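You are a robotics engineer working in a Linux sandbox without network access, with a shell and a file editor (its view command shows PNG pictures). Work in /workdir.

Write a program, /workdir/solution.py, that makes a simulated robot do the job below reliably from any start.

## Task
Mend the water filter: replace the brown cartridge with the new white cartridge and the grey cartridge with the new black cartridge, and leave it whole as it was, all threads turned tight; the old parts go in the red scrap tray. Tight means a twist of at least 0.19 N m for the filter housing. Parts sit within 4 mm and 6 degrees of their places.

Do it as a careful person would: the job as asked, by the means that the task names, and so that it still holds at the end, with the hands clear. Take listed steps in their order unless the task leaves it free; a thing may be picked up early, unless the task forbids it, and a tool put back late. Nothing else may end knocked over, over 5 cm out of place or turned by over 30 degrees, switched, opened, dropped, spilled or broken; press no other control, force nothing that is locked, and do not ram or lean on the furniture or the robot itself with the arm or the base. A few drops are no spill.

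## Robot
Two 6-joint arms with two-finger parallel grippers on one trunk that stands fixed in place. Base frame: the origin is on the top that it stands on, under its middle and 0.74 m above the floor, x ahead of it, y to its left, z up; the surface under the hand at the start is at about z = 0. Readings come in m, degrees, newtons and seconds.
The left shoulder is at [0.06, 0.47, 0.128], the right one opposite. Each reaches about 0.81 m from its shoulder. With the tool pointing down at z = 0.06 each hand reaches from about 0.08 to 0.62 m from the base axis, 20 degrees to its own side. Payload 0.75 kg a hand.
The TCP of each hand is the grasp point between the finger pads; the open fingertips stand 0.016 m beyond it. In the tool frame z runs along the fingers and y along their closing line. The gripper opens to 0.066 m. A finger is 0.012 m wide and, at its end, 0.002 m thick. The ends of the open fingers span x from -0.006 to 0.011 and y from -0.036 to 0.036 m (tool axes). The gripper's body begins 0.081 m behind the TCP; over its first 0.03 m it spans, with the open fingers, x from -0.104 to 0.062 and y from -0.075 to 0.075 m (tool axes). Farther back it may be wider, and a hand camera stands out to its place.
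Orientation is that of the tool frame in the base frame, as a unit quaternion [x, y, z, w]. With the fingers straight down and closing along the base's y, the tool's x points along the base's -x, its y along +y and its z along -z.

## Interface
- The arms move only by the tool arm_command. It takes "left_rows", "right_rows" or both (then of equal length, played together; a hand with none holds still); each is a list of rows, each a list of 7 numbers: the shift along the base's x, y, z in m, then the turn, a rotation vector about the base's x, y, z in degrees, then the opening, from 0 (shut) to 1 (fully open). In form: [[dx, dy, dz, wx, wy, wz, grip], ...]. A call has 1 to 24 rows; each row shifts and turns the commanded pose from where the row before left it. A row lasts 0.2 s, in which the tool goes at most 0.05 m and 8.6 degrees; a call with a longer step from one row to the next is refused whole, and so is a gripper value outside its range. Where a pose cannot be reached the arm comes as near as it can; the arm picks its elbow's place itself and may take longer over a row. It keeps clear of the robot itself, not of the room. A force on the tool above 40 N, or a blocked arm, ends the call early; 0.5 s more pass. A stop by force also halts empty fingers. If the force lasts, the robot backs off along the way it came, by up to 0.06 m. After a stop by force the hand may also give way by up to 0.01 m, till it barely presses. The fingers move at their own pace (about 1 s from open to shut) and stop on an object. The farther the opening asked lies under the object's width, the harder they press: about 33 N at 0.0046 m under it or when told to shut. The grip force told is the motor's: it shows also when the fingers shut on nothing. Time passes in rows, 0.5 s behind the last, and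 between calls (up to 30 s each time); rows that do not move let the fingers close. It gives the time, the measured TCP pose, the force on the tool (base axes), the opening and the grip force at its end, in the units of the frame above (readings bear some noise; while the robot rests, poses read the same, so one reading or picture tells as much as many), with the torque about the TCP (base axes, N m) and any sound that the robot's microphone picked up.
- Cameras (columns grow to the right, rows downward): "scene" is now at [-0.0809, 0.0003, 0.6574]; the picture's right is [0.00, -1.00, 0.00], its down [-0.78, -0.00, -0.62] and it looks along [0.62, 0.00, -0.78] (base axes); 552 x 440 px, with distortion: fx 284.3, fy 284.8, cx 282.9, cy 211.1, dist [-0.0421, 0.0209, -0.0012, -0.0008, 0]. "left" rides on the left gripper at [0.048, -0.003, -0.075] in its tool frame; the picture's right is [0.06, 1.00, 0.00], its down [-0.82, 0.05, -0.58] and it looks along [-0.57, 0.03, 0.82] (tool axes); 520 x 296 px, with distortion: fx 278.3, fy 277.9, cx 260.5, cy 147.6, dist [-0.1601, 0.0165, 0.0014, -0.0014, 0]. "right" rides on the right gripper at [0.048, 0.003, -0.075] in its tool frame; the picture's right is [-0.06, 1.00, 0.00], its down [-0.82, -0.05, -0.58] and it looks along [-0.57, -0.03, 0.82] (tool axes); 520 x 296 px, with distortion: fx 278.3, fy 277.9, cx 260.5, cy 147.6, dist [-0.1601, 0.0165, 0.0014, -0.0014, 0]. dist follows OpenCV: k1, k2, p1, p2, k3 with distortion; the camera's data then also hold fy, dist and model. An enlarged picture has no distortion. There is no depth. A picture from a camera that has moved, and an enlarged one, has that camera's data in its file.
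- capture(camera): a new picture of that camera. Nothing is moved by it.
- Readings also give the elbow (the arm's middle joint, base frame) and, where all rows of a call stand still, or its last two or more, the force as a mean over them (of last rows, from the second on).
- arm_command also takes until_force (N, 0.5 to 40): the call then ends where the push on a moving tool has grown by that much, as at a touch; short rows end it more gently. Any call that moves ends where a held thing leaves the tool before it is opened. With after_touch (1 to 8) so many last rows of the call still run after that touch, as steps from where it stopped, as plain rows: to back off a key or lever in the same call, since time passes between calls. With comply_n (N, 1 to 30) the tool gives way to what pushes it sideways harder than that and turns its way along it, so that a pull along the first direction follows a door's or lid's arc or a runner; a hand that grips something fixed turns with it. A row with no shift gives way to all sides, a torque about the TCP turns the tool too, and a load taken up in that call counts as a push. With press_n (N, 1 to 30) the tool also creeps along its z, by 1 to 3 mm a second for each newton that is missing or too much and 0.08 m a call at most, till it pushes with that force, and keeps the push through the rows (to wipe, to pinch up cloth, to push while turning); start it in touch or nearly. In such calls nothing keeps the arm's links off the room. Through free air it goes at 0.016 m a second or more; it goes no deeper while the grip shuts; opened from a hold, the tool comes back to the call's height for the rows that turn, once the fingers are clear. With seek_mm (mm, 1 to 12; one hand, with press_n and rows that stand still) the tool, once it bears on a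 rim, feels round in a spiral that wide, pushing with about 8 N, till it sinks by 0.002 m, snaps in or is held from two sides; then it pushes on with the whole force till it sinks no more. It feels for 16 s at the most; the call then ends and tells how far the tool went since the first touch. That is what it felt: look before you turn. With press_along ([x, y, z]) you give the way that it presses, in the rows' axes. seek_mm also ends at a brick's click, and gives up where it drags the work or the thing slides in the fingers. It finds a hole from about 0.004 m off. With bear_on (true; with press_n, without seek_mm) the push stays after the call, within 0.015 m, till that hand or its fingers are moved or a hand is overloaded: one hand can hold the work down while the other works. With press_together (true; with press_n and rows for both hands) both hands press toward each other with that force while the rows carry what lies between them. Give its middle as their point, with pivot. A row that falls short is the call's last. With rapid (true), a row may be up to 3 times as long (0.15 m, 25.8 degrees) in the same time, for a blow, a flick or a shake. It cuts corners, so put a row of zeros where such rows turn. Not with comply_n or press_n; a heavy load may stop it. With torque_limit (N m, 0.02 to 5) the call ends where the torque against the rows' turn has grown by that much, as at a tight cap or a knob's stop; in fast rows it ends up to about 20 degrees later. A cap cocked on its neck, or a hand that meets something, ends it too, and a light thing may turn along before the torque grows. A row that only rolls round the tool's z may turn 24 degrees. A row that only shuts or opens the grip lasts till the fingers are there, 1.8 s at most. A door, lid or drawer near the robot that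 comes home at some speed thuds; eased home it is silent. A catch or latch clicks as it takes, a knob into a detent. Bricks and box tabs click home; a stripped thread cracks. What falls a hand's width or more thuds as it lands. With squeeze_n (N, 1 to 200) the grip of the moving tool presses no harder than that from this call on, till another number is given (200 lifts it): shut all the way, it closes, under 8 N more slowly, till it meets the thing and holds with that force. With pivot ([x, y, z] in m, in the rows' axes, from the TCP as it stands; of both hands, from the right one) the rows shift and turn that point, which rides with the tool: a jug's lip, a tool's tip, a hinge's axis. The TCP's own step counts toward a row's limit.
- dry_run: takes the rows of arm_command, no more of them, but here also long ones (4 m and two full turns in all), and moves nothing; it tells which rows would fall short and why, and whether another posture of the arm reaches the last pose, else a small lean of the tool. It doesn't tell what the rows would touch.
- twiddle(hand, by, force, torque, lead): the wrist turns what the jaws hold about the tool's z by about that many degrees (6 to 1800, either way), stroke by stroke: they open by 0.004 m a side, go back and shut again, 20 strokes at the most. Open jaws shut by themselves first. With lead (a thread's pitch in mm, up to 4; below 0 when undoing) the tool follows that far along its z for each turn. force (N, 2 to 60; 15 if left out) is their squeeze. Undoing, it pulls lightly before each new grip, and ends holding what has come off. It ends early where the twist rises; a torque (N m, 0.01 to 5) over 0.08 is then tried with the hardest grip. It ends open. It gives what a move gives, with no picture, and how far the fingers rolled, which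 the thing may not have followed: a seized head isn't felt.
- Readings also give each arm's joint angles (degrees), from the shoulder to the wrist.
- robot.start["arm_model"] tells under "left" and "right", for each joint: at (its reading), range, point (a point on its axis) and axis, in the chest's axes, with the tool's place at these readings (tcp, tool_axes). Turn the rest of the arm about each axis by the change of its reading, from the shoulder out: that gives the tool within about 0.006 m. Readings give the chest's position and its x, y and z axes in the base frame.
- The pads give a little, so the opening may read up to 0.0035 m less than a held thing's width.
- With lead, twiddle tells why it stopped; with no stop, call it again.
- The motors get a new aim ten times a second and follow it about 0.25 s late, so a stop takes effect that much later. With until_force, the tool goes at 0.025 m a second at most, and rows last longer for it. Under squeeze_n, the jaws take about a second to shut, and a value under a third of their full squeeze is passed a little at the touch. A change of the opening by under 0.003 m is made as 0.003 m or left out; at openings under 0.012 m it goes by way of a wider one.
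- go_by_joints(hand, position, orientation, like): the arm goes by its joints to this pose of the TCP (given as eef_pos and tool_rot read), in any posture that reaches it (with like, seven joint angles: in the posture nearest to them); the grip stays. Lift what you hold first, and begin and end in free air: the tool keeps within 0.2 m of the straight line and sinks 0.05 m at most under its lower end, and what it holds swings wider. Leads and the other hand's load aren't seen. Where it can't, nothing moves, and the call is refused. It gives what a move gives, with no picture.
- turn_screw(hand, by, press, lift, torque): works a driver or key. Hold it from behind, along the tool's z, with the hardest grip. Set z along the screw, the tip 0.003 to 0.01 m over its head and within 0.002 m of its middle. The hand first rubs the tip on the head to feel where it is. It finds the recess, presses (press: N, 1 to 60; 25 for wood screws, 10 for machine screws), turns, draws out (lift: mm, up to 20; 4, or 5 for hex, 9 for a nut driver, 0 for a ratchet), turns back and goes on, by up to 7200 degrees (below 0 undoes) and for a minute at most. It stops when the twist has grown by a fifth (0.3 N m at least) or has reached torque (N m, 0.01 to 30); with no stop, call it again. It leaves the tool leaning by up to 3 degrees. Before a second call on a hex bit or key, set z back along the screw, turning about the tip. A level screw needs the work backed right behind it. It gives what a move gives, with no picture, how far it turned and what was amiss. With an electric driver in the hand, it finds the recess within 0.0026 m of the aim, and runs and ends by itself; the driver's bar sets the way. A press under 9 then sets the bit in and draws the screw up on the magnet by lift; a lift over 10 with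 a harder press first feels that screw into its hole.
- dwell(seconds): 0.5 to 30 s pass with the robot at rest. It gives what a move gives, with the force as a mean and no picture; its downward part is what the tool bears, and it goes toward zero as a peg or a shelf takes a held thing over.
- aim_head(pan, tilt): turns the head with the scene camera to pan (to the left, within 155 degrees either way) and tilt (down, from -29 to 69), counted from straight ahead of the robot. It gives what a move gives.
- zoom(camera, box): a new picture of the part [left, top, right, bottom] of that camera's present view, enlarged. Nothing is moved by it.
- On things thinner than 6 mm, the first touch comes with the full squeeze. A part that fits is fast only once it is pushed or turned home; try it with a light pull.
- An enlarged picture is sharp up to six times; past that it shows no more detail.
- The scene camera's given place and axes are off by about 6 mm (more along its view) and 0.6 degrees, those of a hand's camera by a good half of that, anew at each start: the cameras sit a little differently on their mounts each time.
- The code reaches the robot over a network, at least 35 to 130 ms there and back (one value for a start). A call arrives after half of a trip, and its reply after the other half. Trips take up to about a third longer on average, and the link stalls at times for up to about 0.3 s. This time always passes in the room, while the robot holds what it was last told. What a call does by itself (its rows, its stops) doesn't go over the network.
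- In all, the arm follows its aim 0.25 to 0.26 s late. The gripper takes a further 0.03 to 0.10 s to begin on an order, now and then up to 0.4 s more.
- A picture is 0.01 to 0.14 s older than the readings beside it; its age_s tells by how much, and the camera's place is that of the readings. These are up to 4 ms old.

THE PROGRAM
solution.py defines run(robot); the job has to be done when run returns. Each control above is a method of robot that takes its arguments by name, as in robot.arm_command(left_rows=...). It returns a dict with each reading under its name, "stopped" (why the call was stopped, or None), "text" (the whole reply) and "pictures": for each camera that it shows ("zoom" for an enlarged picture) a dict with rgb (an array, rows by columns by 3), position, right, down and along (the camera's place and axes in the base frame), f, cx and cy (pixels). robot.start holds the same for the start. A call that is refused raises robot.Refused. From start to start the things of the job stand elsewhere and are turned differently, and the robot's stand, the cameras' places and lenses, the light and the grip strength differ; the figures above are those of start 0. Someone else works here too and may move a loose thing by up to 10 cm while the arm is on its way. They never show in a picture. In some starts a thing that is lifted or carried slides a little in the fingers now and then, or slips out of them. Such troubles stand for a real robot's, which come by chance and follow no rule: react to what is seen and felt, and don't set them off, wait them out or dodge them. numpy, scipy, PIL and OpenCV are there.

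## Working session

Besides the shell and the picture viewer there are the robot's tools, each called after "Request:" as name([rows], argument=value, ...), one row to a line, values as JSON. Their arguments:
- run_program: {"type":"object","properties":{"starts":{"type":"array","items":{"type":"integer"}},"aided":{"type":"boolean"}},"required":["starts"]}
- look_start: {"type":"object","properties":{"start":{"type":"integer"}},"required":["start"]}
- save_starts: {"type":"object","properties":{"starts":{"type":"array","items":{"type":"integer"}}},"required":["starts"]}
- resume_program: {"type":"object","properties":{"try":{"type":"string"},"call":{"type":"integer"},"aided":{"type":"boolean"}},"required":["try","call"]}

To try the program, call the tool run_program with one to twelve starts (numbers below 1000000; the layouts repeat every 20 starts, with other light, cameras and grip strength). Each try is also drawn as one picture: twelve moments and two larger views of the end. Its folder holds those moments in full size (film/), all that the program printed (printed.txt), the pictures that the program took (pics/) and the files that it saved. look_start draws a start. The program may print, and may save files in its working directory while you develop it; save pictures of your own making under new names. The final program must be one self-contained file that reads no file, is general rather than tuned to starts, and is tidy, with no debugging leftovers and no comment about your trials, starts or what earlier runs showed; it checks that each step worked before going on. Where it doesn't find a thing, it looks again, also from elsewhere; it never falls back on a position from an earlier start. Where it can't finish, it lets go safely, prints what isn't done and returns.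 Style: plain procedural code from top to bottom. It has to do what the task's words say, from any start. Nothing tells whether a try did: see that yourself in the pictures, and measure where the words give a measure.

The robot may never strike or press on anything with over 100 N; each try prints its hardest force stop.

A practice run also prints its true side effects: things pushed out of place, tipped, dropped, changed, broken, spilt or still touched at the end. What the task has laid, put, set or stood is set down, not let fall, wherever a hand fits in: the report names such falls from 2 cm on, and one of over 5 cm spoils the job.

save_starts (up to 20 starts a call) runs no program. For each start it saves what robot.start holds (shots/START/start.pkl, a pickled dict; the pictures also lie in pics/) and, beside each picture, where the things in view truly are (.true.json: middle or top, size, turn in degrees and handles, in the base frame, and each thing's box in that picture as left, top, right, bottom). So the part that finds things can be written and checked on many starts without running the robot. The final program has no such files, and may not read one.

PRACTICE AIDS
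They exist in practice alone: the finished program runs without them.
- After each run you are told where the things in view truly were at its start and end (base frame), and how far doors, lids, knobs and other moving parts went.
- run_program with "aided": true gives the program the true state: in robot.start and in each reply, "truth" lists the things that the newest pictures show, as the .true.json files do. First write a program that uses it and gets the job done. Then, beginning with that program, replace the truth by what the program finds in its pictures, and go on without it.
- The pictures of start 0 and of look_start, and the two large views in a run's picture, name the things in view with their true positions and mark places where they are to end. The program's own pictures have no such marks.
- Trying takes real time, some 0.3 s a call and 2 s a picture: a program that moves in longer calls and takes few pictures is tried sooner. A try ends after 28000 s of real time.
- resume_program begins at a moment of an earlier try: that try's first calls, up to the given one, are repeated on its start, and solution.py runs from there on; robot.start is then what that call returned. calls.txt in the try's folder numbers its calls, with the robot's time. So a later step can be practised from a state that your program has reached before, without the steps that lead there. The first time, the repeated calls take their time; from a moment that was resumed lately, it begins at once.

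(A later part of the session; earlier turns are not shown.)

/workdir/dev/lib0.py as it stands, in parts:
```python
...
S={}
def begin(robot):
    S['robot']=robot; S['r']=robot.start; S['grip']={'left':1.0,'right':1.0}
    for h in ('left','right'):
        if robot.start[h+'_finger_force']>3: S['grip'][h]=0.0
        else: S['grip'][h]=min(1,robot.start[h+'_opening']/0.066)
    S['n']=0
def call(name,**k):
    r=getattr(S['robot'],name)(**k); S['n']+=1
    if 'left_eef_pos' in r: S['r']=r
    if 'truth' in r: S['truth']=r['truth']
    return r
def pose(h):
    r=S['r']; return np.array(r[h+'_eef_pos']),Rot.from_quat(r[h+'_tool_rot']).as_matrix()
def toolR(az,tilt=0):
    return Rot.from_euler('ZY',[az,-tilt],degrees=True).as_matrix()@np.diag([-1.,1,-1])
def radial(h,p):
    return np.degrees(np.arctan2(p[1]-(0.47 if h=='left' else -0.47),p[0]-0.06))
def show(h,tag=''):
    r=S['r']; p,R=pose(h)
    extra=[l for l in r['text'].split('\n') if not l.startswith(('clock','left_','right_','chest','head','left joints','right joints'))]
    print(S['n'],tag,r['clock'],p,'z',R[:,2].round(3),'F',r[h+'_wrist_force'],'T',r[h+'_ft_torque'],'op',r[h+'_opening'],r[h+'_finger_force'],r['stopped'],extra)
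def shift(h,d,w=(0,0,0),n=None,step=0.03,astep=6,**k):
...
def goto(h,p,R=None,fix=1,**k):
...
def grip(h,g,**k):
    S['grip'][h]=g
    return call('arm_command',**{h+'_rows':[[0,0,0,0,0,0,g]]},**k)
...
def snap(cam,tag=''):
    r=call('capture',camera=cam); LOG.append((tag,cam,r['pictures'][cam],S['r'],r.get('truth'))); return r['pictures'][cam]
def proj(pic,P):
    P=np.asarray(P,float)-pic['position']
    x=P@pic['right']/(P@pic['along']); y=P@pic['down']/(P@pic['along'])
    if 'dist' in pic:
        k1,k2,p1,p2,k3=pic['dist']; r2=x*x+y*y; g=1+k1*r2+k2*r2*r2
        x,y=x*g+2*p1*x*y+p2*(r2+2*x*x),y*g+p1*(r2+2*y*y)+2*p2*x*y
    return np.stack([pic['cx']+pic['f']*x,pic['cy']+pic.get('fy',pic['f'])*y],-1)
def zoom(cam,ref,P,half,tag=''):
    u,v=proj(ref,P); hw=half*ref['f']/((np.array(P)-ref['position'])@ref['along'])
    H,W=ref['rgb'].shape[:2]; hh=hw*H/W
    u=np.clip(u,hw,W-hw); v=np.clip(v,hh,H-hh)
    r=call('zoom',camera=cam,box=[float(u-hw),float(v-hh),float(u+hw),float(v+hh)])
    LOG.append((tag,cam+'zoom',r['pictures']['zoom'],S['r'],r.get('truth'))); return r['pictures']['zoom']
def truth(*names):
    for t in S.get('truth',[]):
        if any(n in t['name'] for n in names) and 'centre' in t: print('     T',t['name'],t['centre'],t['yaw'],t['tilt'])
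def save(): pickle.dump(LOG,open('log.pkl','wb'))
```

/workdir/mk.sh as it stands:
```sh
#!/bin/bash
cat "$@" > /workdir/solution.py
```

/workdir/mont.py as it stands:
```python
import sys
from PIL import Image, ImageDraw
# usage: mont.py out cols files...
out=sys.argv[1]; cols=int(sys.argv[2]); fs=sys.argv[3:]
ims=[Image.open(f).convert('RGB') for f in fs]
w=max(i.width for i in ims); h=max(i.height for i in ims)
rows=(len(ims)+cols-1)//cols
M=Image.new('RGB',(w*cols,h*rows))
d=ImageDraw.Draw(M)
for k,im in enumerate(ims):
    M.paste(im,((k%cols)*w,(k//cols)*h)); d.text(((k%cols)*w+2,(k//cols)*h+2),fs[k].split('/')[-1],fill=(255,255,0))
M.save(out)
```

View /workdir/pics/z.png

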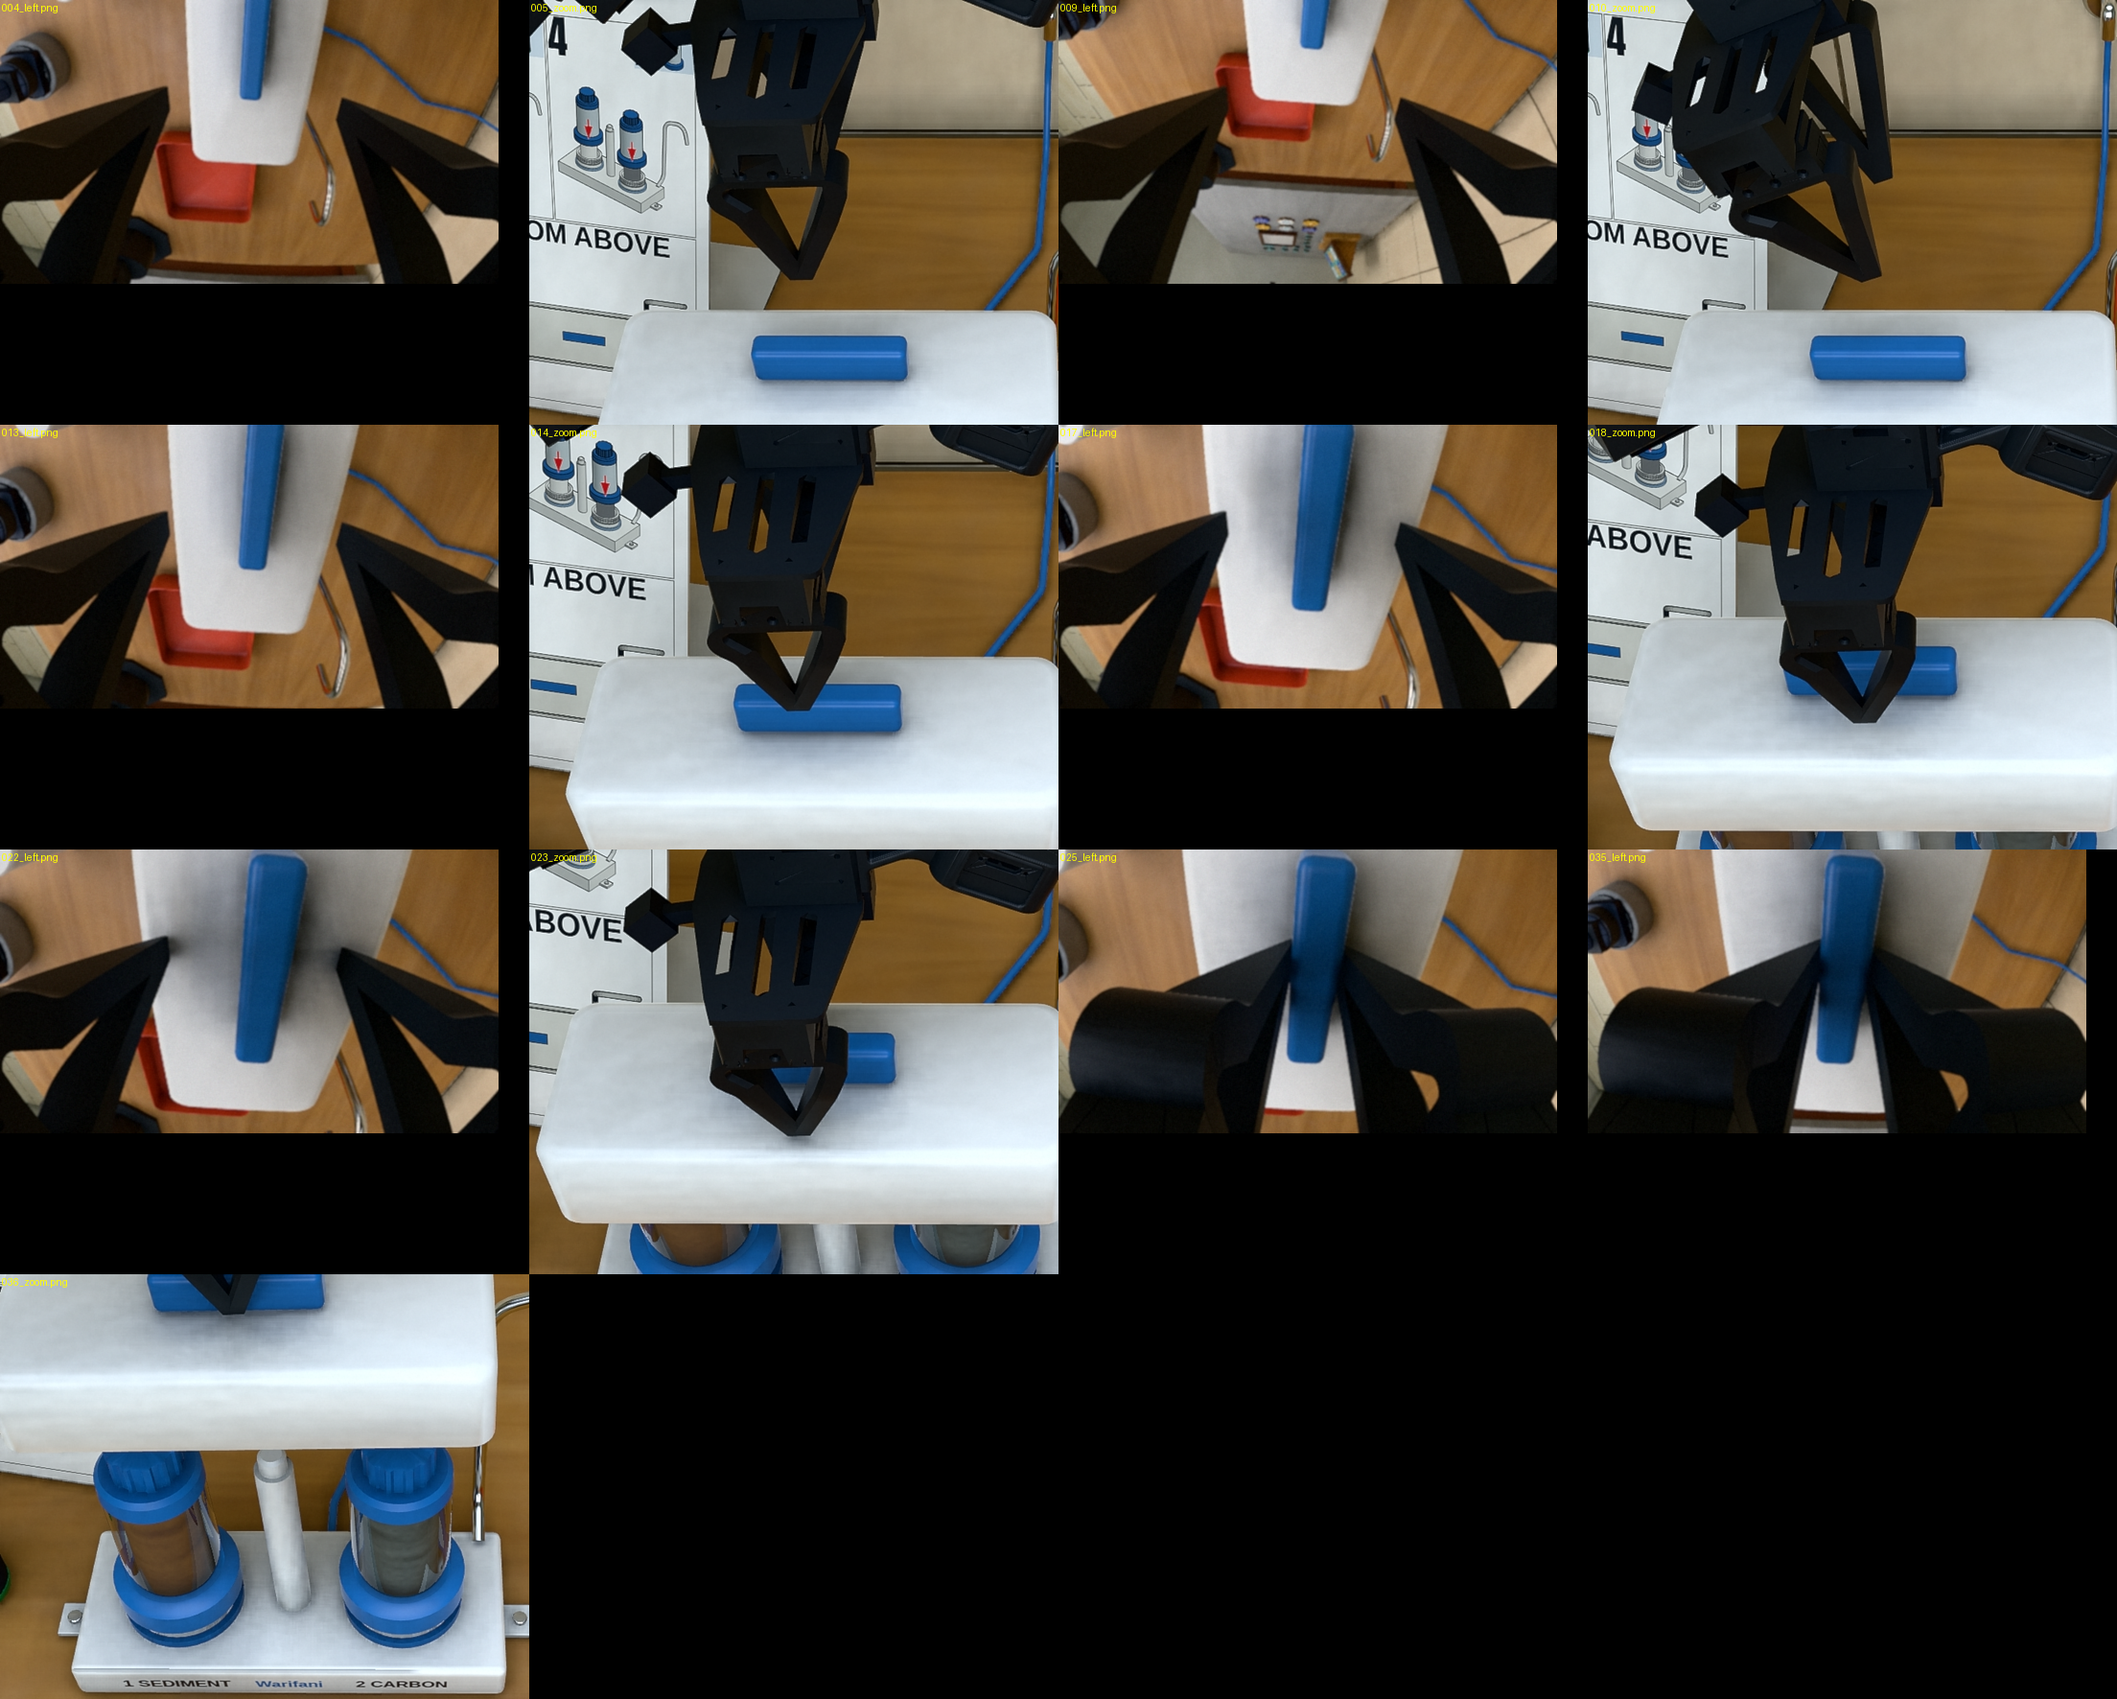

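```bash
cd /workdir; cat > dev/e2.py <<'E'
def run(robot):
    begin(robot); h='left'
    sc=snap('scene')
    R=toolR(-90,0)
    goto(h,[0.25,0.26,0.30],R,fix=0); goto(h,[0.23,0.29,0.09],R); show(h,'low'); truth('cover')
    shift(h,[0,0,-0.03],step=0.004,until_force=8); show(h,'down'); snap('scene'); truth('cover')
    grip(h,0.6); shift(h,[0,0,0.2]); grip(h,1)
    zoom('scene',sc,[0.33,0.09,0.1],0.15)
    zoom('scene',sc,[0.33,0.16,0.17],0.06)
    zoom('scene',sc,[0.33,0.16,0.06],0.06)
    K=np.array([0.33,0.16,0.172]); az=radial(h,K)
    u=np.array([np.cos(np.radians(az)),np.sin(np.radians(az)),0])
    for t,d,b in [(0,0.10,0.06),(0,0.05,0.02)]:
        goto(h,K+[0,0,d]-b*u,toolR(az,t)); show(h,'view'); snap(h,'view')
    goto(h,K+[0,0,0.03],toolR(az)); goto(h,K+[0,0,0.006],toolR(az),step=0.01); show(h,'at'); snap(h); zoom('scene',sc,K,0.07); truth('housing')
    grip(h,0); show(h,'shut'); snap(h); zoom('scene',sc,K,0.07)
    for i in range(5):
        r=call('twiddle',hand=h,by=-120,force=30,lead=-2); show(h,'tw'); snap('scene'); truth('housing')
    save()
E
./mk.sh dev/lib0.py dev/e2.py; cat > last.sh <<'E'
#!/bin/bash
cd /workdir; d=$(ls -d runs/* | tail -1); echo $d; python3 mont.py pics/z.png ${1:-3} $(ls $d/pics/*.png | grep -v 000_ | grep -v _scene | head -${2:-12})
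E
chmod +x last.sh
```

```text
(no output)
```

Request:
resume_program(try="005_start0", call=33, aided=true)

```text
start 0: the program ran to its end; ended at 202 s after 37 calls; force stops 0; side effects: none; picture: runs/006_start0/film.png
truly, at the start (base frame, m): white cartridge middle [0.144, 0.128, 0.06], turned 6.0 degrees; black cartridge middle [0.356, 0.31, 0.06], turned 30.0 degrees; filter housing middle [0.33, 0.16, 0.115], turned -90.0 degrees; filter housing middle [0.33, 0.02, 0.115], turned -90.0 degrees; white filter cover middle [0.33, 0.09, 0.176], turned -90.0 degrees; brown cartridge middle [0.33, 0.16, 0.096], turned -90.0 degrees; grey cartridge middle [0.33, 0.02, 0.096], turned -90.0 degrees; red scrap tray top [0.27, -0.22, 0.004], turned -90.0 degrees; leaflet middle [0.569, 0.396, 0.133], turned -100.0 degrees; red scrap tray middle [0.27, -0.22, 0.02], turned -90.0 degrees
truly, at the end (base frame, m): white cartridge middle [0.144, 0.128, 0.06], turned 6.0 degrees; black cartridge middle [0.356, 0.31, 0.06], turned 30.0 degrees; filter housing middle [0.33, 0.16, 0.12], turned 109.0 degrees; filter housing middle [0.33, 0.02, 0.115], turned -90.0 degrees; white filter cover middle [0.222, 0.278, 0.051], turned -88.0 degrees; brown cartridge middle [0.33, 0.16, 0.096], turned -90.0 degrees; grey cartridge middle [0.33, 0.02, 0.096], turned -90.0 degrees; red scrap tray top [0.27, -0.22, 0.004], turned -90.0 degrees; leaflet middle [0.569, 0.396, 0.133], turned -100.0 degrees; red scrap tray middle [0.27, -0.22, 0.02], turned -90.0 degrees
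.9, 7.0] T [-0.06, 0.0, 0.02] op 0.0154 32.8 None []
     T white filter cover [0.228, 0.289, 0.058] -88.0 6
5 down 27.2 [0.231  0.2897 0.0856] z [ 0.011 -0.006 -1.   ] F [-0.2, 1.3, 2.3] T [-0.17, -0.19, 0.06] op 0.0154 33.4 stopped in row 4 (left hand): the force on the tool changed by as much as was asked; the commanded pose now lies on the row's line, as far along as the tool got ["stopped in row 4 (left hand): the force on the tool changed by as much as was asked; the commanded pose now lies on the row's line, as far along as the tool got"]
     T white filter cover [0.23, 0.286, 0.055] -88.0 9
14 view 35.0 [0.2911 0.2038 0.2728] z [ 0.002  0.004 -1.   ] F [-0.1, 0.2, 2.4] T [0.23, 0.23, -0.03] op 0.066 0.1 None []
17 view 37.0 [0.3163 0.173  0.2218] z [ 0.001 -0.007 -1.   ] F [0.9, -1.9, 4.2] T [0.1, -0.01, 0.03] op 0.066 0.1 None []
22 at 40.5 [0.3305 0.1594 0.1789] z [ 0.002 -0.005 -1.   ] F [0.8, -1.8, 3.1] T [-0.04, -0.05, 0.03] op 0.066 0.1 None []
     T filter housing [0.33, 0.16, 0.115] -90.0 0
     T filter housing [0.33, 0.02, 0.115] -90.0 0
25 shut 42.2 [0.3321 0.1612 0.1782] z [ 0.004 -0.002 -1.   ] F [2.7, -2.7, 9.2] T [0.33, 0.13, 0.09] op 0.0379 33.2 None []
28 tw 61.0 [0.3312 0.1621 0.1799] z [-0.     0.017 -1.   ] F [1.3, -0.7, 0.4] T [-0.08, -0.13, -0.01] op 0.058 0.2 None ['fingers rolled: -120.0', 'strokes: 3']
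     T filter housing [0.33, 0.16, 0.116] 30.0 0
     T filter housing [0.33, 0.02, 0.115] -90.0 0
30 tw 78.5 [0.3316 0.1612 0.1811] z [ 0.009  0.016 -1.   ] F [0.3, -0.1, 0.6] T [0.14, 0.17, -0.01] op 0.058 0.0 None ['fingers rolled: -120.0', 'strokes: 2']
     T filter housing [0.33, 0.16, 0.117] 149.0 0
     T filter housing [0.33, 0.02, 0.115] -90.0 0
32 tw 95.9 [0.331  0.1632 0.1813] z [ 0.01   0.024 -1.   ] F [-4.7, 5.1, -3.8] T [-0.26, -0.14, 0.0] op 0.058 0.1 None ['fingers rolled: -120.0', 'strokes: 2']
     T filter housing [0.33, 0.16, 0.118] -93.0 0
     T filter housing [0.33, 0.02, 0.115] -90.0 0
34 tw 166.9 [0.3303 0.1625 0.1827] z [ 0.004  0.007 -1.   ] F [-2.2, 2.2, -1.6] T [-0.1, -0.17, -0.02] op 0.0658 0.0 None ['fingers rolled: -102.0', 'strokes: 4']
     T filter housing [0.33, 0.16, 0.119] -6.0 0
     T filter housing [0.33, 0.02, 0.115] -90.0 0
36 tw 201.9 [0.3314 0.1621 0.1828] z [ 0.    -0.004 -1.   ] F [-2.0, 2.2, -1.1] T [-0.08, -0.13, 0.0] op 0.0579 0.0 None ['fingers rolled: -120.0', 'strokes: 3']
     T filter housing [0.33, 0.16, 0.12] 109.0 0
     T filter housing [0.33, 0.02, 0.115] -90.0 0
```

```bash
cd /workdir; ./last.sh 3 9
```

```text
runs/006_start0
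```

View /workdir/pics/z.png

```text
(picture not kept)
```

```bash
cd /workdir; tail -12 runs/006_start0/calls.txt; cat > dev/e3.py <<'E'
def run(robot):
    begin(robot); h='left'
    sc=snap('scene')
    K=np.array([0.33,0.16,0.172]); az=radial(h,K)
    show(h,'begin'); print(S['r']['left_joint angles'])
    for i in range(4):
        goto(h,K+[0,0,0.008],toolR(az-60)); show(h,'back')
        grip(h,0); show(h,'shut')
        for j in range(3):
            shift(h,[0,0,0.0004],[0,0,40],astep=20); show(h,'turn'); truth('housing')
        p,R=pose(h)
        shift(h,[0,0,0.008],step=0.002); show(h,'pull'); truth('housing')
        if pose(h)[0][2]-p[2]>0.004: break
        shift(h,[0,0,-0.008],step=0.002)
        grip(h,0.9)
    zoom('scene',sc,[0.33,0.16,0.06],0.06)
    save()
E
./mk.sh dev/lib0.py dev/e3.py
```

```text
59 42.3 s capture
60 42.3 s zoom
61 61.0 s twiddle
62 61.1 s capture
63 78.5 s twiddle
64 78.6 s capture
65 95.9 s twiddle
66 95.9 s capture
67 166.9 s twiddle
68 166.9 s capture
69 201.9 s twiddle
70 201.9 s capture
```

Request:
resume_program(try="006_start0", call=70, aided=true)

```text
start 0: the program ran to its end; ended at 262 s after 39 calls; force stops 0; side effects: wf cap0 is still touched; picture: runs/007_start0/film.png
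truly, at the start (base frame, m): white cartridge middle [0.144, 0.128, 0.06], turned 6.0 degrees; black cartridge middle [0.356, 0.31, 0.06], turned 30.0 degrees; filter housing middle [0.33, 0.16, 0.115], turned -90.0 degrees; filter housing middle [0.33, 0.02, 0.115], turned -90.0 degrees; white filter cover middle [0.33, 0.09, 0.176], turned -90.0 degrees; brown cartridge middle [0.33, 0.16, 0.096], turned -90.0 degrees; grey cartridge middle [0.33, 0.02, 0.096], turned -90.0 degrees; red scrap tray top [0.27, -0.22, 0.004], turned -90.0 degrees; leaflet middle [0.569, 0.396, 0.133], turned -100.0 degrees; red scrap tray middle [0.27, -0.22, 0.02], turned -90.0 degrees
truly, at the end (base frame, m): white cartridge middle [0.144, 0.128, 0.06], turned 6.0 degrees; black cartridge middle [0.356, 0.31, 0.06], turned 30.0 degrees; filter housing middle [0.33, 0.16, 0.121], turned -128.0 degrees; filter housing middle [0.33, 0.02, 0.115], turned -90.0 degrees; white filter cover middle [0.222, 0.278, 0.051], turned -88.0 degrees; brown cartridge middle [0.33, 0.16, 0.096], turned -90.0 degrees; grey cartridge middle [0.33, 0.02, 0.096], turned -90.0 degrees; red scrap tray top [0.27, -0.22, 0.004], turned -90.0 degrees; leaflet middle [0.569, 0.396, 0.133], turned -100.0 degrees; red scrap tray middle [0.27, -0.22, 0.02], turned -90.0 degrees
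 F [1.8, 7.9, -17.0] T [-1.01, -0.89, -0.05] op 0.0559 31.6 None []
     T filter housing [0.33, 0.16, 0.121] -124.0 0
     T filter housing [0.33, 0.02, 0.115] -90.0 0
22 back 238.8 [0.3292 0.1586 0.1774] z [-0.008  0.011 -1.   ] F [9.3, -3.1, 1.2] T [0.34, 0.06, 0.03] op 0.0609 3.5 None []
23 shut 240.3 [0.3304 0.158  0.1774] z [-0.005  0.007 -1.   ] F [9.0, -1.4, -0.5] T [0.15, -0.3, -0.07] op 0.0578 33.4 None []
24 turn 241.2 [0.333  0.158  0.1777] z [ 0.012  0.006 -1.   ] F [19.5, -8.1, 7.2] T [0.16, 0.15, -0.08] op 0.0578 32.6 None []
     T filter housing [0.33, 0.16, 0.12] 152.0 0
     T filter housing [0.33, 0.02, 0.115] -90.0 0
25 turn 242.3 [0.3347 0.1598 0.1784] z [ 0.026  0.014 -1.   ] F [19.1, -6.2, 8.8] T [0.13, 0.17, -0.05] op 0.0578 33.6 None []
     T filter housing [0.33, 0.16, 0.12] -167.0 0
     T filter housing [0.33, 0.02, 0.115] -90.0 0
26 turn 243.2 [0.3351 0.1625 0.1788] z [ 0.034  0.029 -0.999] F [7.7, 7.5, 0.2] T [-0.22, -0.37, -0.07] op 0.0578 33.5 None []
     T filter housing [0.33, 0.16, 0.121] -127.0 0
     T filter housing [0.33, 0.02, 0.115] -90.0 0
27 pull 244.8 [0.3341 0.1621 0.1801] z [ 0.023  0.038 -0.999] F [3.9, 10.6, -19.5] T [-0.6, -0.48, -0.11] op 0.0554 32.5 None []
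     T filter housing [0.33, 0.16, 0.121] -125.0 0
     T filter housing [0.33, 0.02, 0.115] -90.0 0
31 back 253.6 [0.3271 0.1521 0.1785] z [-0.012  0.004 -1.   ] F [15.3, -8.9, 6.4] T [0.24, -0.11, -0.02] op 0.0601 2.9 None []
32 shut 255.0 [0.3282 0.1509 0.1783] z [-0.001 -0.006 -1.   ] F [17.6, -12.0, 4.2] T [0.42, 0.46, -0.09] op 0.0556 33.1 None []
33 turn 256.0 [0.3352 0.1514 0.1788] z [ 0.028 -0.013 -1.   ] F [30.0, -18.1, 7.5] T [-0.1, 0.77, -0.26] op 0.0556 33.2 None []
     T filter housing [0.33, 0.16, 0.12] 133.0 0
     T filter housing [0.33, 0.02, 0.115] -90.0 0
34 turn 256.9 [0.341  0.1568 0.1794] z [ 0.058  0.007 -0.998] F [29.4, -10.8, 5.2] T [-0.43, -0.35, -0.16] op 0.0556 32.8 None []
     T filter housing [0.33, 0.16, 0.12] 174.0 0
     T filter housing [0.33, 0.02, 0.115] -90.0 0
35 turn 257.9 [0.3415 0.164  0.1797] z [ 0.058  0.041 -0.997] F [20.1, 3.9, 0.1] T [-0.25, -0.38, -0.09] op 0.0556 32.9 None []
     T filter housing [0.33, 0.16, 0.121] -146.0 0
     T filter housing [0.33, 0.02, 0.115] -90.0 0
36 pull 259.3 [0.3411 0.1639 0.1801] z [ 0.052  0.045 -0.998] F [13.6, 8.8, -18.7] T [0.07, -0.81, 0.05] op 0.0556 33.1 None []
     T filter housing [0.33, 0.16, 0.121] -146.0 0
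     T filter housing [0.33, 0.02, 0.115] -90.0 0
```

```bash
cd /workdir; d=$(ls -d runs/* | tail -1); grep -v '0.02, 0.115' $d/printed.txt | cut -c1-200 | head -40
```

```text
1 begin 201.9 [0.3315 0.1623 0.1828] z [ 0.    -0.004 -1.   ] F [-1.9, 1.3, -1.3] T [-0.09, -0.12, -0.02] op 0.0579 0.1 None ['taken']
[48.5, 10.1, 0.0, 85.7, 0.2, 84.0, 111.7]
4 back 209.6 [0.3285 0.1581 0.1826] z [-0.007  0.003 -1.   ] F [2.1, -5.1, 13.5] T [0.2, 0.09, 0.14] op 0.0569 0.1 None []
5 shut 211.3 [0.33   0.1578 0.1824] z [ 0.003 -0.008 -1.   ] F [6.9, -8.3, 16.1] T [0.65, 0.76, 0.04] op 0.0389 32.7 None []
6 turn 212.2 [0.3329 0.1579 0.1829] z [ 0.019 -0.004 -1.   ] F [1.0, -4.2, 2.0] T [0.42, -0.33, -0.08] op 0.0389 33.2 None []
     T filter housing [0.33, 0.16, 0.12] 139.0 0
7 turn 213.2 [0.335  0.1597 0.1831] z [ 0.027  0.009 -1.   ] F [-1.1, 4.9, -0.1] T [-0.1, -0.66, -0.07] op 0.0389 32.7 None []
     T filter housing [0.33, 0.16, 0.12] 179.0 0
8 turn 214.2 [0.3358 0.1624 0.1837] z [ 0.016  0.021 -1.   ] F [-3.3, 6.4, 0.2] T [0.12, -0.51, -0.08] op 0.0389 33.0 None []
     T filter housing [0.33, 0.16, 0.121] -140.0 0
9 pull 215.5 [0.3358 0.1622 0.1839] z [ 0.001  0.03  -1.   ] F [-4.5, 10.6, -12.0] T [-0.77, -0.57, -0.03] op 0.0389 32.4 None []
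     T filter housing [0.33, 0.16, 0.121] -140.0 0
13 back 224.3 [0.3296 0.1592 0.1784] z [-0.003  0.008 -1.   ] F [9.4, -8.0, 10.9] T [0.26, -0.13, 0.05] op 0.0592 0.6 None []
14 shut 225.7 [0.3305 0.1589 0.1783] z [-0.003  0.    -1.   ] F [13.0, -8.4, 8.3] T [0.44, 0.81, -0.03] op 0.0563 33.2 None []
15 turn 226.8 [0.3328 0.159  0.1788] z [ 0.01  0.   -1.  ] F [9.9, -7.4, 6.0] T [0.33, -0.48, -0.1] op 0.0559 31.5 None []
     T filter housing [0.33, 0.16, 0.12] 155.0 0
16 turn 227.8 [0.3344 0.1606 0.1792] z [ 0.021  0.007 -1.   ] F [11.0, -6.8, 10.0] T [0.5, -0.54, -0.09] op 0.0559 31.5 None []
     T filter housing [0.33, 0.16, 0.12] -165.0 0
17 turn 228.7 [0.3345 0.1627 0.1796] z [ 0.023  0.018 -1.   ] F [10.1, -2.2, 10.1] T [0.52, 0.0, -0.06] op 0.0559 32.2 None []
     T filter housing [0.33, 0.16, 0.121] -125.0 0
18 pull 230.1 [0.3344 0.1626 0.1797] z [ 0.018  0.02  -1.   ] F [1.8, 7.9, -17.0] T [-1.01, -0.89, -0.05] op 0.0559 31.6 None []
     T filter housing [0.33, 0.16, 0.121] -124.0 0
22 back 238.8 [0.3292 0.1586 0.1774] z [-0.008  0.011 -1.   ] F [9.3, -3.1, 1.2] T [0.34, 0.06, 0.03] op 0.0609 3.5 None []
23 shut 240.3 [0.3304 0.158  0.1774] z [-0.005  0.007 -1.   ] F [9.0, -1.4, -0.5] T [0.15, -0.3, -0.07] op 0.0578 33.4 None []
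24 turn 241.2 [0.333  0.158  0.1777] z [ 0.012  0.006 -1.   ] F [19.5, -8.1, 7.2] T [0.16, 0.15, -0.08] op 0.0578 32.6 None []
     T filter housing [0.33, 0.16, 0.12] 152.0 0
25 turn 242.3 [0.3347 0.1598 0.1784] z [ 0.026  0.014 -1.   ] F [19.1, -6.2, 8.8] T [0.13, 0.17, -0.05] op 0.0578 33.6 None []
     T filter housing [0.33, 0.16, 0.12] -167.0 0
26 turn 243.2 [0.3351 0.1625 0.1788] z [ 0.034  0.029 -0.999] F [7.7, 7.5, 0.2] T [-0.22, -0.37, -0.07] op 0.0578 33.5 None []
     T filter housing [0.33, 0.16, 0.121] -127.0 0
27 pull 244.8 [0.3341 0.1621 0.1801] z [ 0.023  0.038 -0.999] F [3.9, 10.6, -19.5] T [-0.6, -0.48, -0.11] op 0.0554 32.5 None []
     T filter housing [0.33, 0.16, 0.121] -125.0 0
31 back 253.6 [0.3271 0.1521 0.1785] z [-0.012  0.004 -1.   ] F [15.3, -8.9, 6.4] T [0.24, -0.11, -0.02] op 0.0601 2.9 None []
32 shut 255.0 [0.3282 0.1509 0.1783] z [-0.001 -0.006 -1.   ] F [17.6, -12.0, 4.2] T [0.42, 0.46, -0.09] op 0.0556 33.1 None []
33 turn 256.0 [0.3352 0.1514 0.1788] z [ 0.028 -0.013 -1.   ] F [30.0, -18.1, 7.5] T [-0.1, 0.77, -0.26] op 0.0556 33.2 None []
     T filter housing [0.33, 0.16, 0.12] 133.0 0
34 turn 256.9 [0.341  0.1568 0.1794] z [ 0.058  0.007 -0.998] F [29.4, -10.8, 5.2] T [-0.43, -0.35, -0.16] op 0.0556 32.8 None []
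     T filter housing [0.33, 0.16, 0.12] 174.0 0
35 turn 257.9 [0.3415 0.164  0.1797] z [ 0.058  0.041 -0.997] F [20.1, 3.9, 0.1] T [-0.25, -0.38, -0.09] op 0.0556 32.9 None []
     T filter housing [0.33, 0.16, 0.121] -146.0 0
```

```bash
cd /workdir; cat > dev/e3.py <<'E'
def run(robot):
    begin(robot); h='left'
    sc=snap('scene')
    for i in range(6):
        r=call('twiddle',hand=h,by=-120,force=30,lead=-3); show(h,'tw'); truth('housing')
        if r['left_finger_force']>5: break
    zoom('scene',sc,[0.33,0.16,0.06],0.06)
    shift(h,[0,0,0.01],step=0.002); show(h,'pull'); truth('housing')
    save()
E
./mk.sh dev/lib0.py dev/e3.py
```

```text
(no output)
```

Request:
resume_program(try="006_start0", call=70, aided=true)

```text
start 0: the program ran to its end; ended at 335 s after 6 calls; force stops 0; side effects: wf cap0 is still touched; picture: runs/008_start0/film.png
truly, at the start (base frame, m): white cartridge middle [0.144, 0.128, 0.06], turned 6.0 degrees; black cartridge middle [0.356, 0.31, 0.06], turned 30.0 degrees; filter housing middle [0.33, 0.16, 0.115], turned -90.0 degrees; filter housing middle [0.33, 0.02, 0.115], turned -90.0 degrees; white filter cover middle [0.33, 0.09, 0.176], turned -90.0 degrees; brown cartridge middle [0.33, 0.16, 0.096], turned -90.0 degrees; grey cartridge middle [0.33, 0.02, 0.096], turned -90.0 degrees; red scrap tray top [0.27, -0.22, 0.004], turned -90.0 degrees; leaflet middle [0.569, 0.396, 0.133], turned -100.0 degrees; red scrap tray middle [0.27, -0.22, 0.02], turned -90.0 degrees
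truly, at the end (base frame, m): white cartridge middle [0.144, 0.128, 0.06], turned 6.0 degrees; black cartridge middle [0.356, 0.31, 0.06], turned 30.0 degrees; filter housing middle [0.33, 0.16, 0.121], turned -70.0 degrees; filter housing middle [0.33, 0.02, 0.115], turned -90.0 degrees; white filter cover middle [0.222, 0.278, 0.051], turned -88.0 degrees; brown cartridge middle [0.33, 0.16, 0.096], turned -90.0 degrees; grey cartridge middle [0.33, 0.02, 0.096], turned -90.0 degrees; red scrap tray top [0.27, -0.22, 0.004], turned -90.0 degrees; leaflet middle [0.569, 0.396, 0.133], turned -100.0 degrees; red scrap tray middle [0.27, -0.22, 0.02], turned -90.0 degrees
2 tw 219.6 [0.3313 0.1615 0.1839] z [ 0.004 -0.002 -1.   ] F [-0.3, 1.9, -1.6] T [-0.09, -0.16, 0.04] op 0.0579 0.1 None ['fingers rolled: -120.0', 'strokes: 2']
     T filter housing [0.33, 0.16, 0.121] -133.0 0
     T filter housing [0.33, 0.02, 0.115] -90.0 0
3 tw 283.3 [0.3307 0.1672 0.1686] z [-0.017 -0.012 -1.   ] F [-1.5, 0.4, 3.0] T [-0.04, 0.06, -0.03] op 0.066 0.0 None ['fingers rolled: -93.0', 'strokes: 4']
     T filter housing [0.33, 0.16, 0.121] -41.0 0
     T filter housing [0.33, 0.02, 0.115] -90.0 0
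4 tw 333.3 [0.329  0.1662 0.1682] z [-0.037 -0.008 -0.999] F [-1.1, -4.5, 4.6] T [0.57, -0.35, -0.08] op 0.0583 32.9 the arm has no room for the strokes ['fingers rolled: -3.0', 'strokes: 3', 'stopped: the arm has no room for the strokes']
     T filter housing [0.33, 0.16, 0.121] -70.0 0
     T filter housing [0.33, 0.02, 0.115] -90.0 0
6 pull 334.9 [0.3289 0.1662 0.1683] z [-0.041 -0.007 -0.999] F [-6.3, 0.6, -16.3] T [-0.03, -0.64, -0.07] op 0.0583 32.8 None []
     T filter housing [0.33, 0.16, 0.121] -70.0 0
     T filter housing [0.33, 0.02, 0.115] -90.0 0
```

```bash
cd /workdir; d=$(ls -d runs/* | tail -1); tail -3 $d/calls.txt
```

```text
74 333.3 s twiddle
75 333.4 s zoom
76 334.9 s arm_command
```

```bash
cd /workdir; cat > dev/t0.py <<'E'
import numpy as np, pickle, cv2, json
from scipy.spatial.transform import Rotation as Rot
np.set_printoptions(precision=4,suppress=True,linewidth=200)
def proj(pic,P):
    P=np.asarray(P,float)-pic['position']
    x=P@pic['right']/(P@pic['along']); y=P@pic['down']/(P@pic['along'])
    if 'dist' in pic:
        k1,k2,p1,p2,k3=pic['dist']; r2=x*x+y*y; g=1+k1*r2+k2*r2*r2
        x,y=x*g+2*p1*x*y+p2*(r2+2*x*x),y*g+p1*(r2+2*y*y)+2*p2*x*y
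    return np.stack([pic['cx']+pic['f']*x,pic['cy']+pic.get('fy',pic['f'])*y],-1)
def ray(pic,uv):
    uv=np.atleast_2d(np.asarray(uv,float))
    x=(uv[:,0]-pic['cx'])/pic['f']; y=(uv[:,1]-pic['cy'])/pic.get('fy',pic['f'])
    if 'dist' in pic:
        K=np.eye(3); o=cv2.undistortPoints(np.stack([x,y],-1)[:,None],K,np.array(pic['dist']))[:,0]; x,y=o.T
    return x[:,None]*pic['right']+y[:,None]*pic['down']+pic['along']
def hit(pic,uv,axis,val):
    d=ray(pic,uv); t=(val-pic['position'][axis])/d[:,axis]; return pic['position']+t[:,None]*d
def circle(c,r,n=90):
    a=np.linspace(0,2*np.pi,n); return np.array(c)+np.stack([r*np.cos(a),r*np.sin(a),0*a],-1)
def draw(img,uv,col,s=1):
    for p in uv:
        if abs(p).max()<1e4: cv2.circle(img,(int((p[0]+.5)*s*8-4),int((p[1]+.5)*s*8-4)),6,col,-1,cv2.LINE_AA,3)
def big(pic,s): return cv2.resize(np.ascontiguousarray(pic['rgb']),None,fx=s,fy=s,interpolation=cv2.INTER_CUBIC)
def put(name,img): cv2.imwrite('/workdir/pics/'+name+'.png',img[...,::-1])
E
cat > /tmp/a.py <<'E'
import sys; sys.path.insert(0,'/workdir/dev')
from t0 import *
L=pickle.load(open('runs/006_start0/log.pkl','rb'))
for i,l in enumerate(L): print(i,l[0],l[1],l[2]['f'],l[2]['cx'],l[2]['cy'])
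p=L[2][2]
# knob top centres and base corners read off the picture
print(hit(p,[[129,115],[414,115]],2,0.182))
print(hit(p,[[274,128]],0,0.33))
p3=L[3][2]; p4=L[4][2]
print(hit(p3,[[287,169]],2,0.182))
off=hit(p3,[[287,169]],2,0.182)[0]-[0.33,0.16,0.182]; print(off)
ims=[]
for q in (p3,p4):
    q=dict(q); q['position']=q['position']-off
    im=big(q,1.5)
    for z,r in [(0.182,0.020),(0.164,0.020),(0.160,0.031),(0.150,0.031),(0.048,0.0395),(0.064,0.0395),(0.07,0.031),(0.036,0.038),(0.04,0.038)]:
        draw(im,proj(q,circle([0.33,0.16,z],r)),(255,255,0),1.5)
    ims.append(im)
put('z',np.hstack(ims))
E
python3 /tmp/a.py
```

```text
0  scene 284.3 282.9 211.1
1  scene 284.3 282.9 211.1
2  scenezoom 1267.1 438.2 177.1
3  scenezoom 2911.2 998.2 311.8
4  scenezoom 3303.2 997.8 -1.1
5 view left 278.3 260.5 147.6
6 view left 278.3 260.5 147.6
7  left 278.3 260.5 147.6
8  scenezoom 2489.6 895.5 303.9
9  left 278.3 260.5 147.6
10  scenezoom 2489.6 895.5 303.9
11  scene 284.3 282.9 211.1
12  scene 284.3 282.9 211.1
13  scene 284.3 282.9 211.1
14  scene 284.3 282.9 211.1
15  scene 284.3 282.9 211.1
[[0.3347 0.1559 0.182 ]
 [0.3353 0.014  0.182 ]]
[[0.33   0.0837 0.1779]]
[[0.3348 0.1561 0.182 ]]
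[ 0.0048 -0.0039  0.    ]
```

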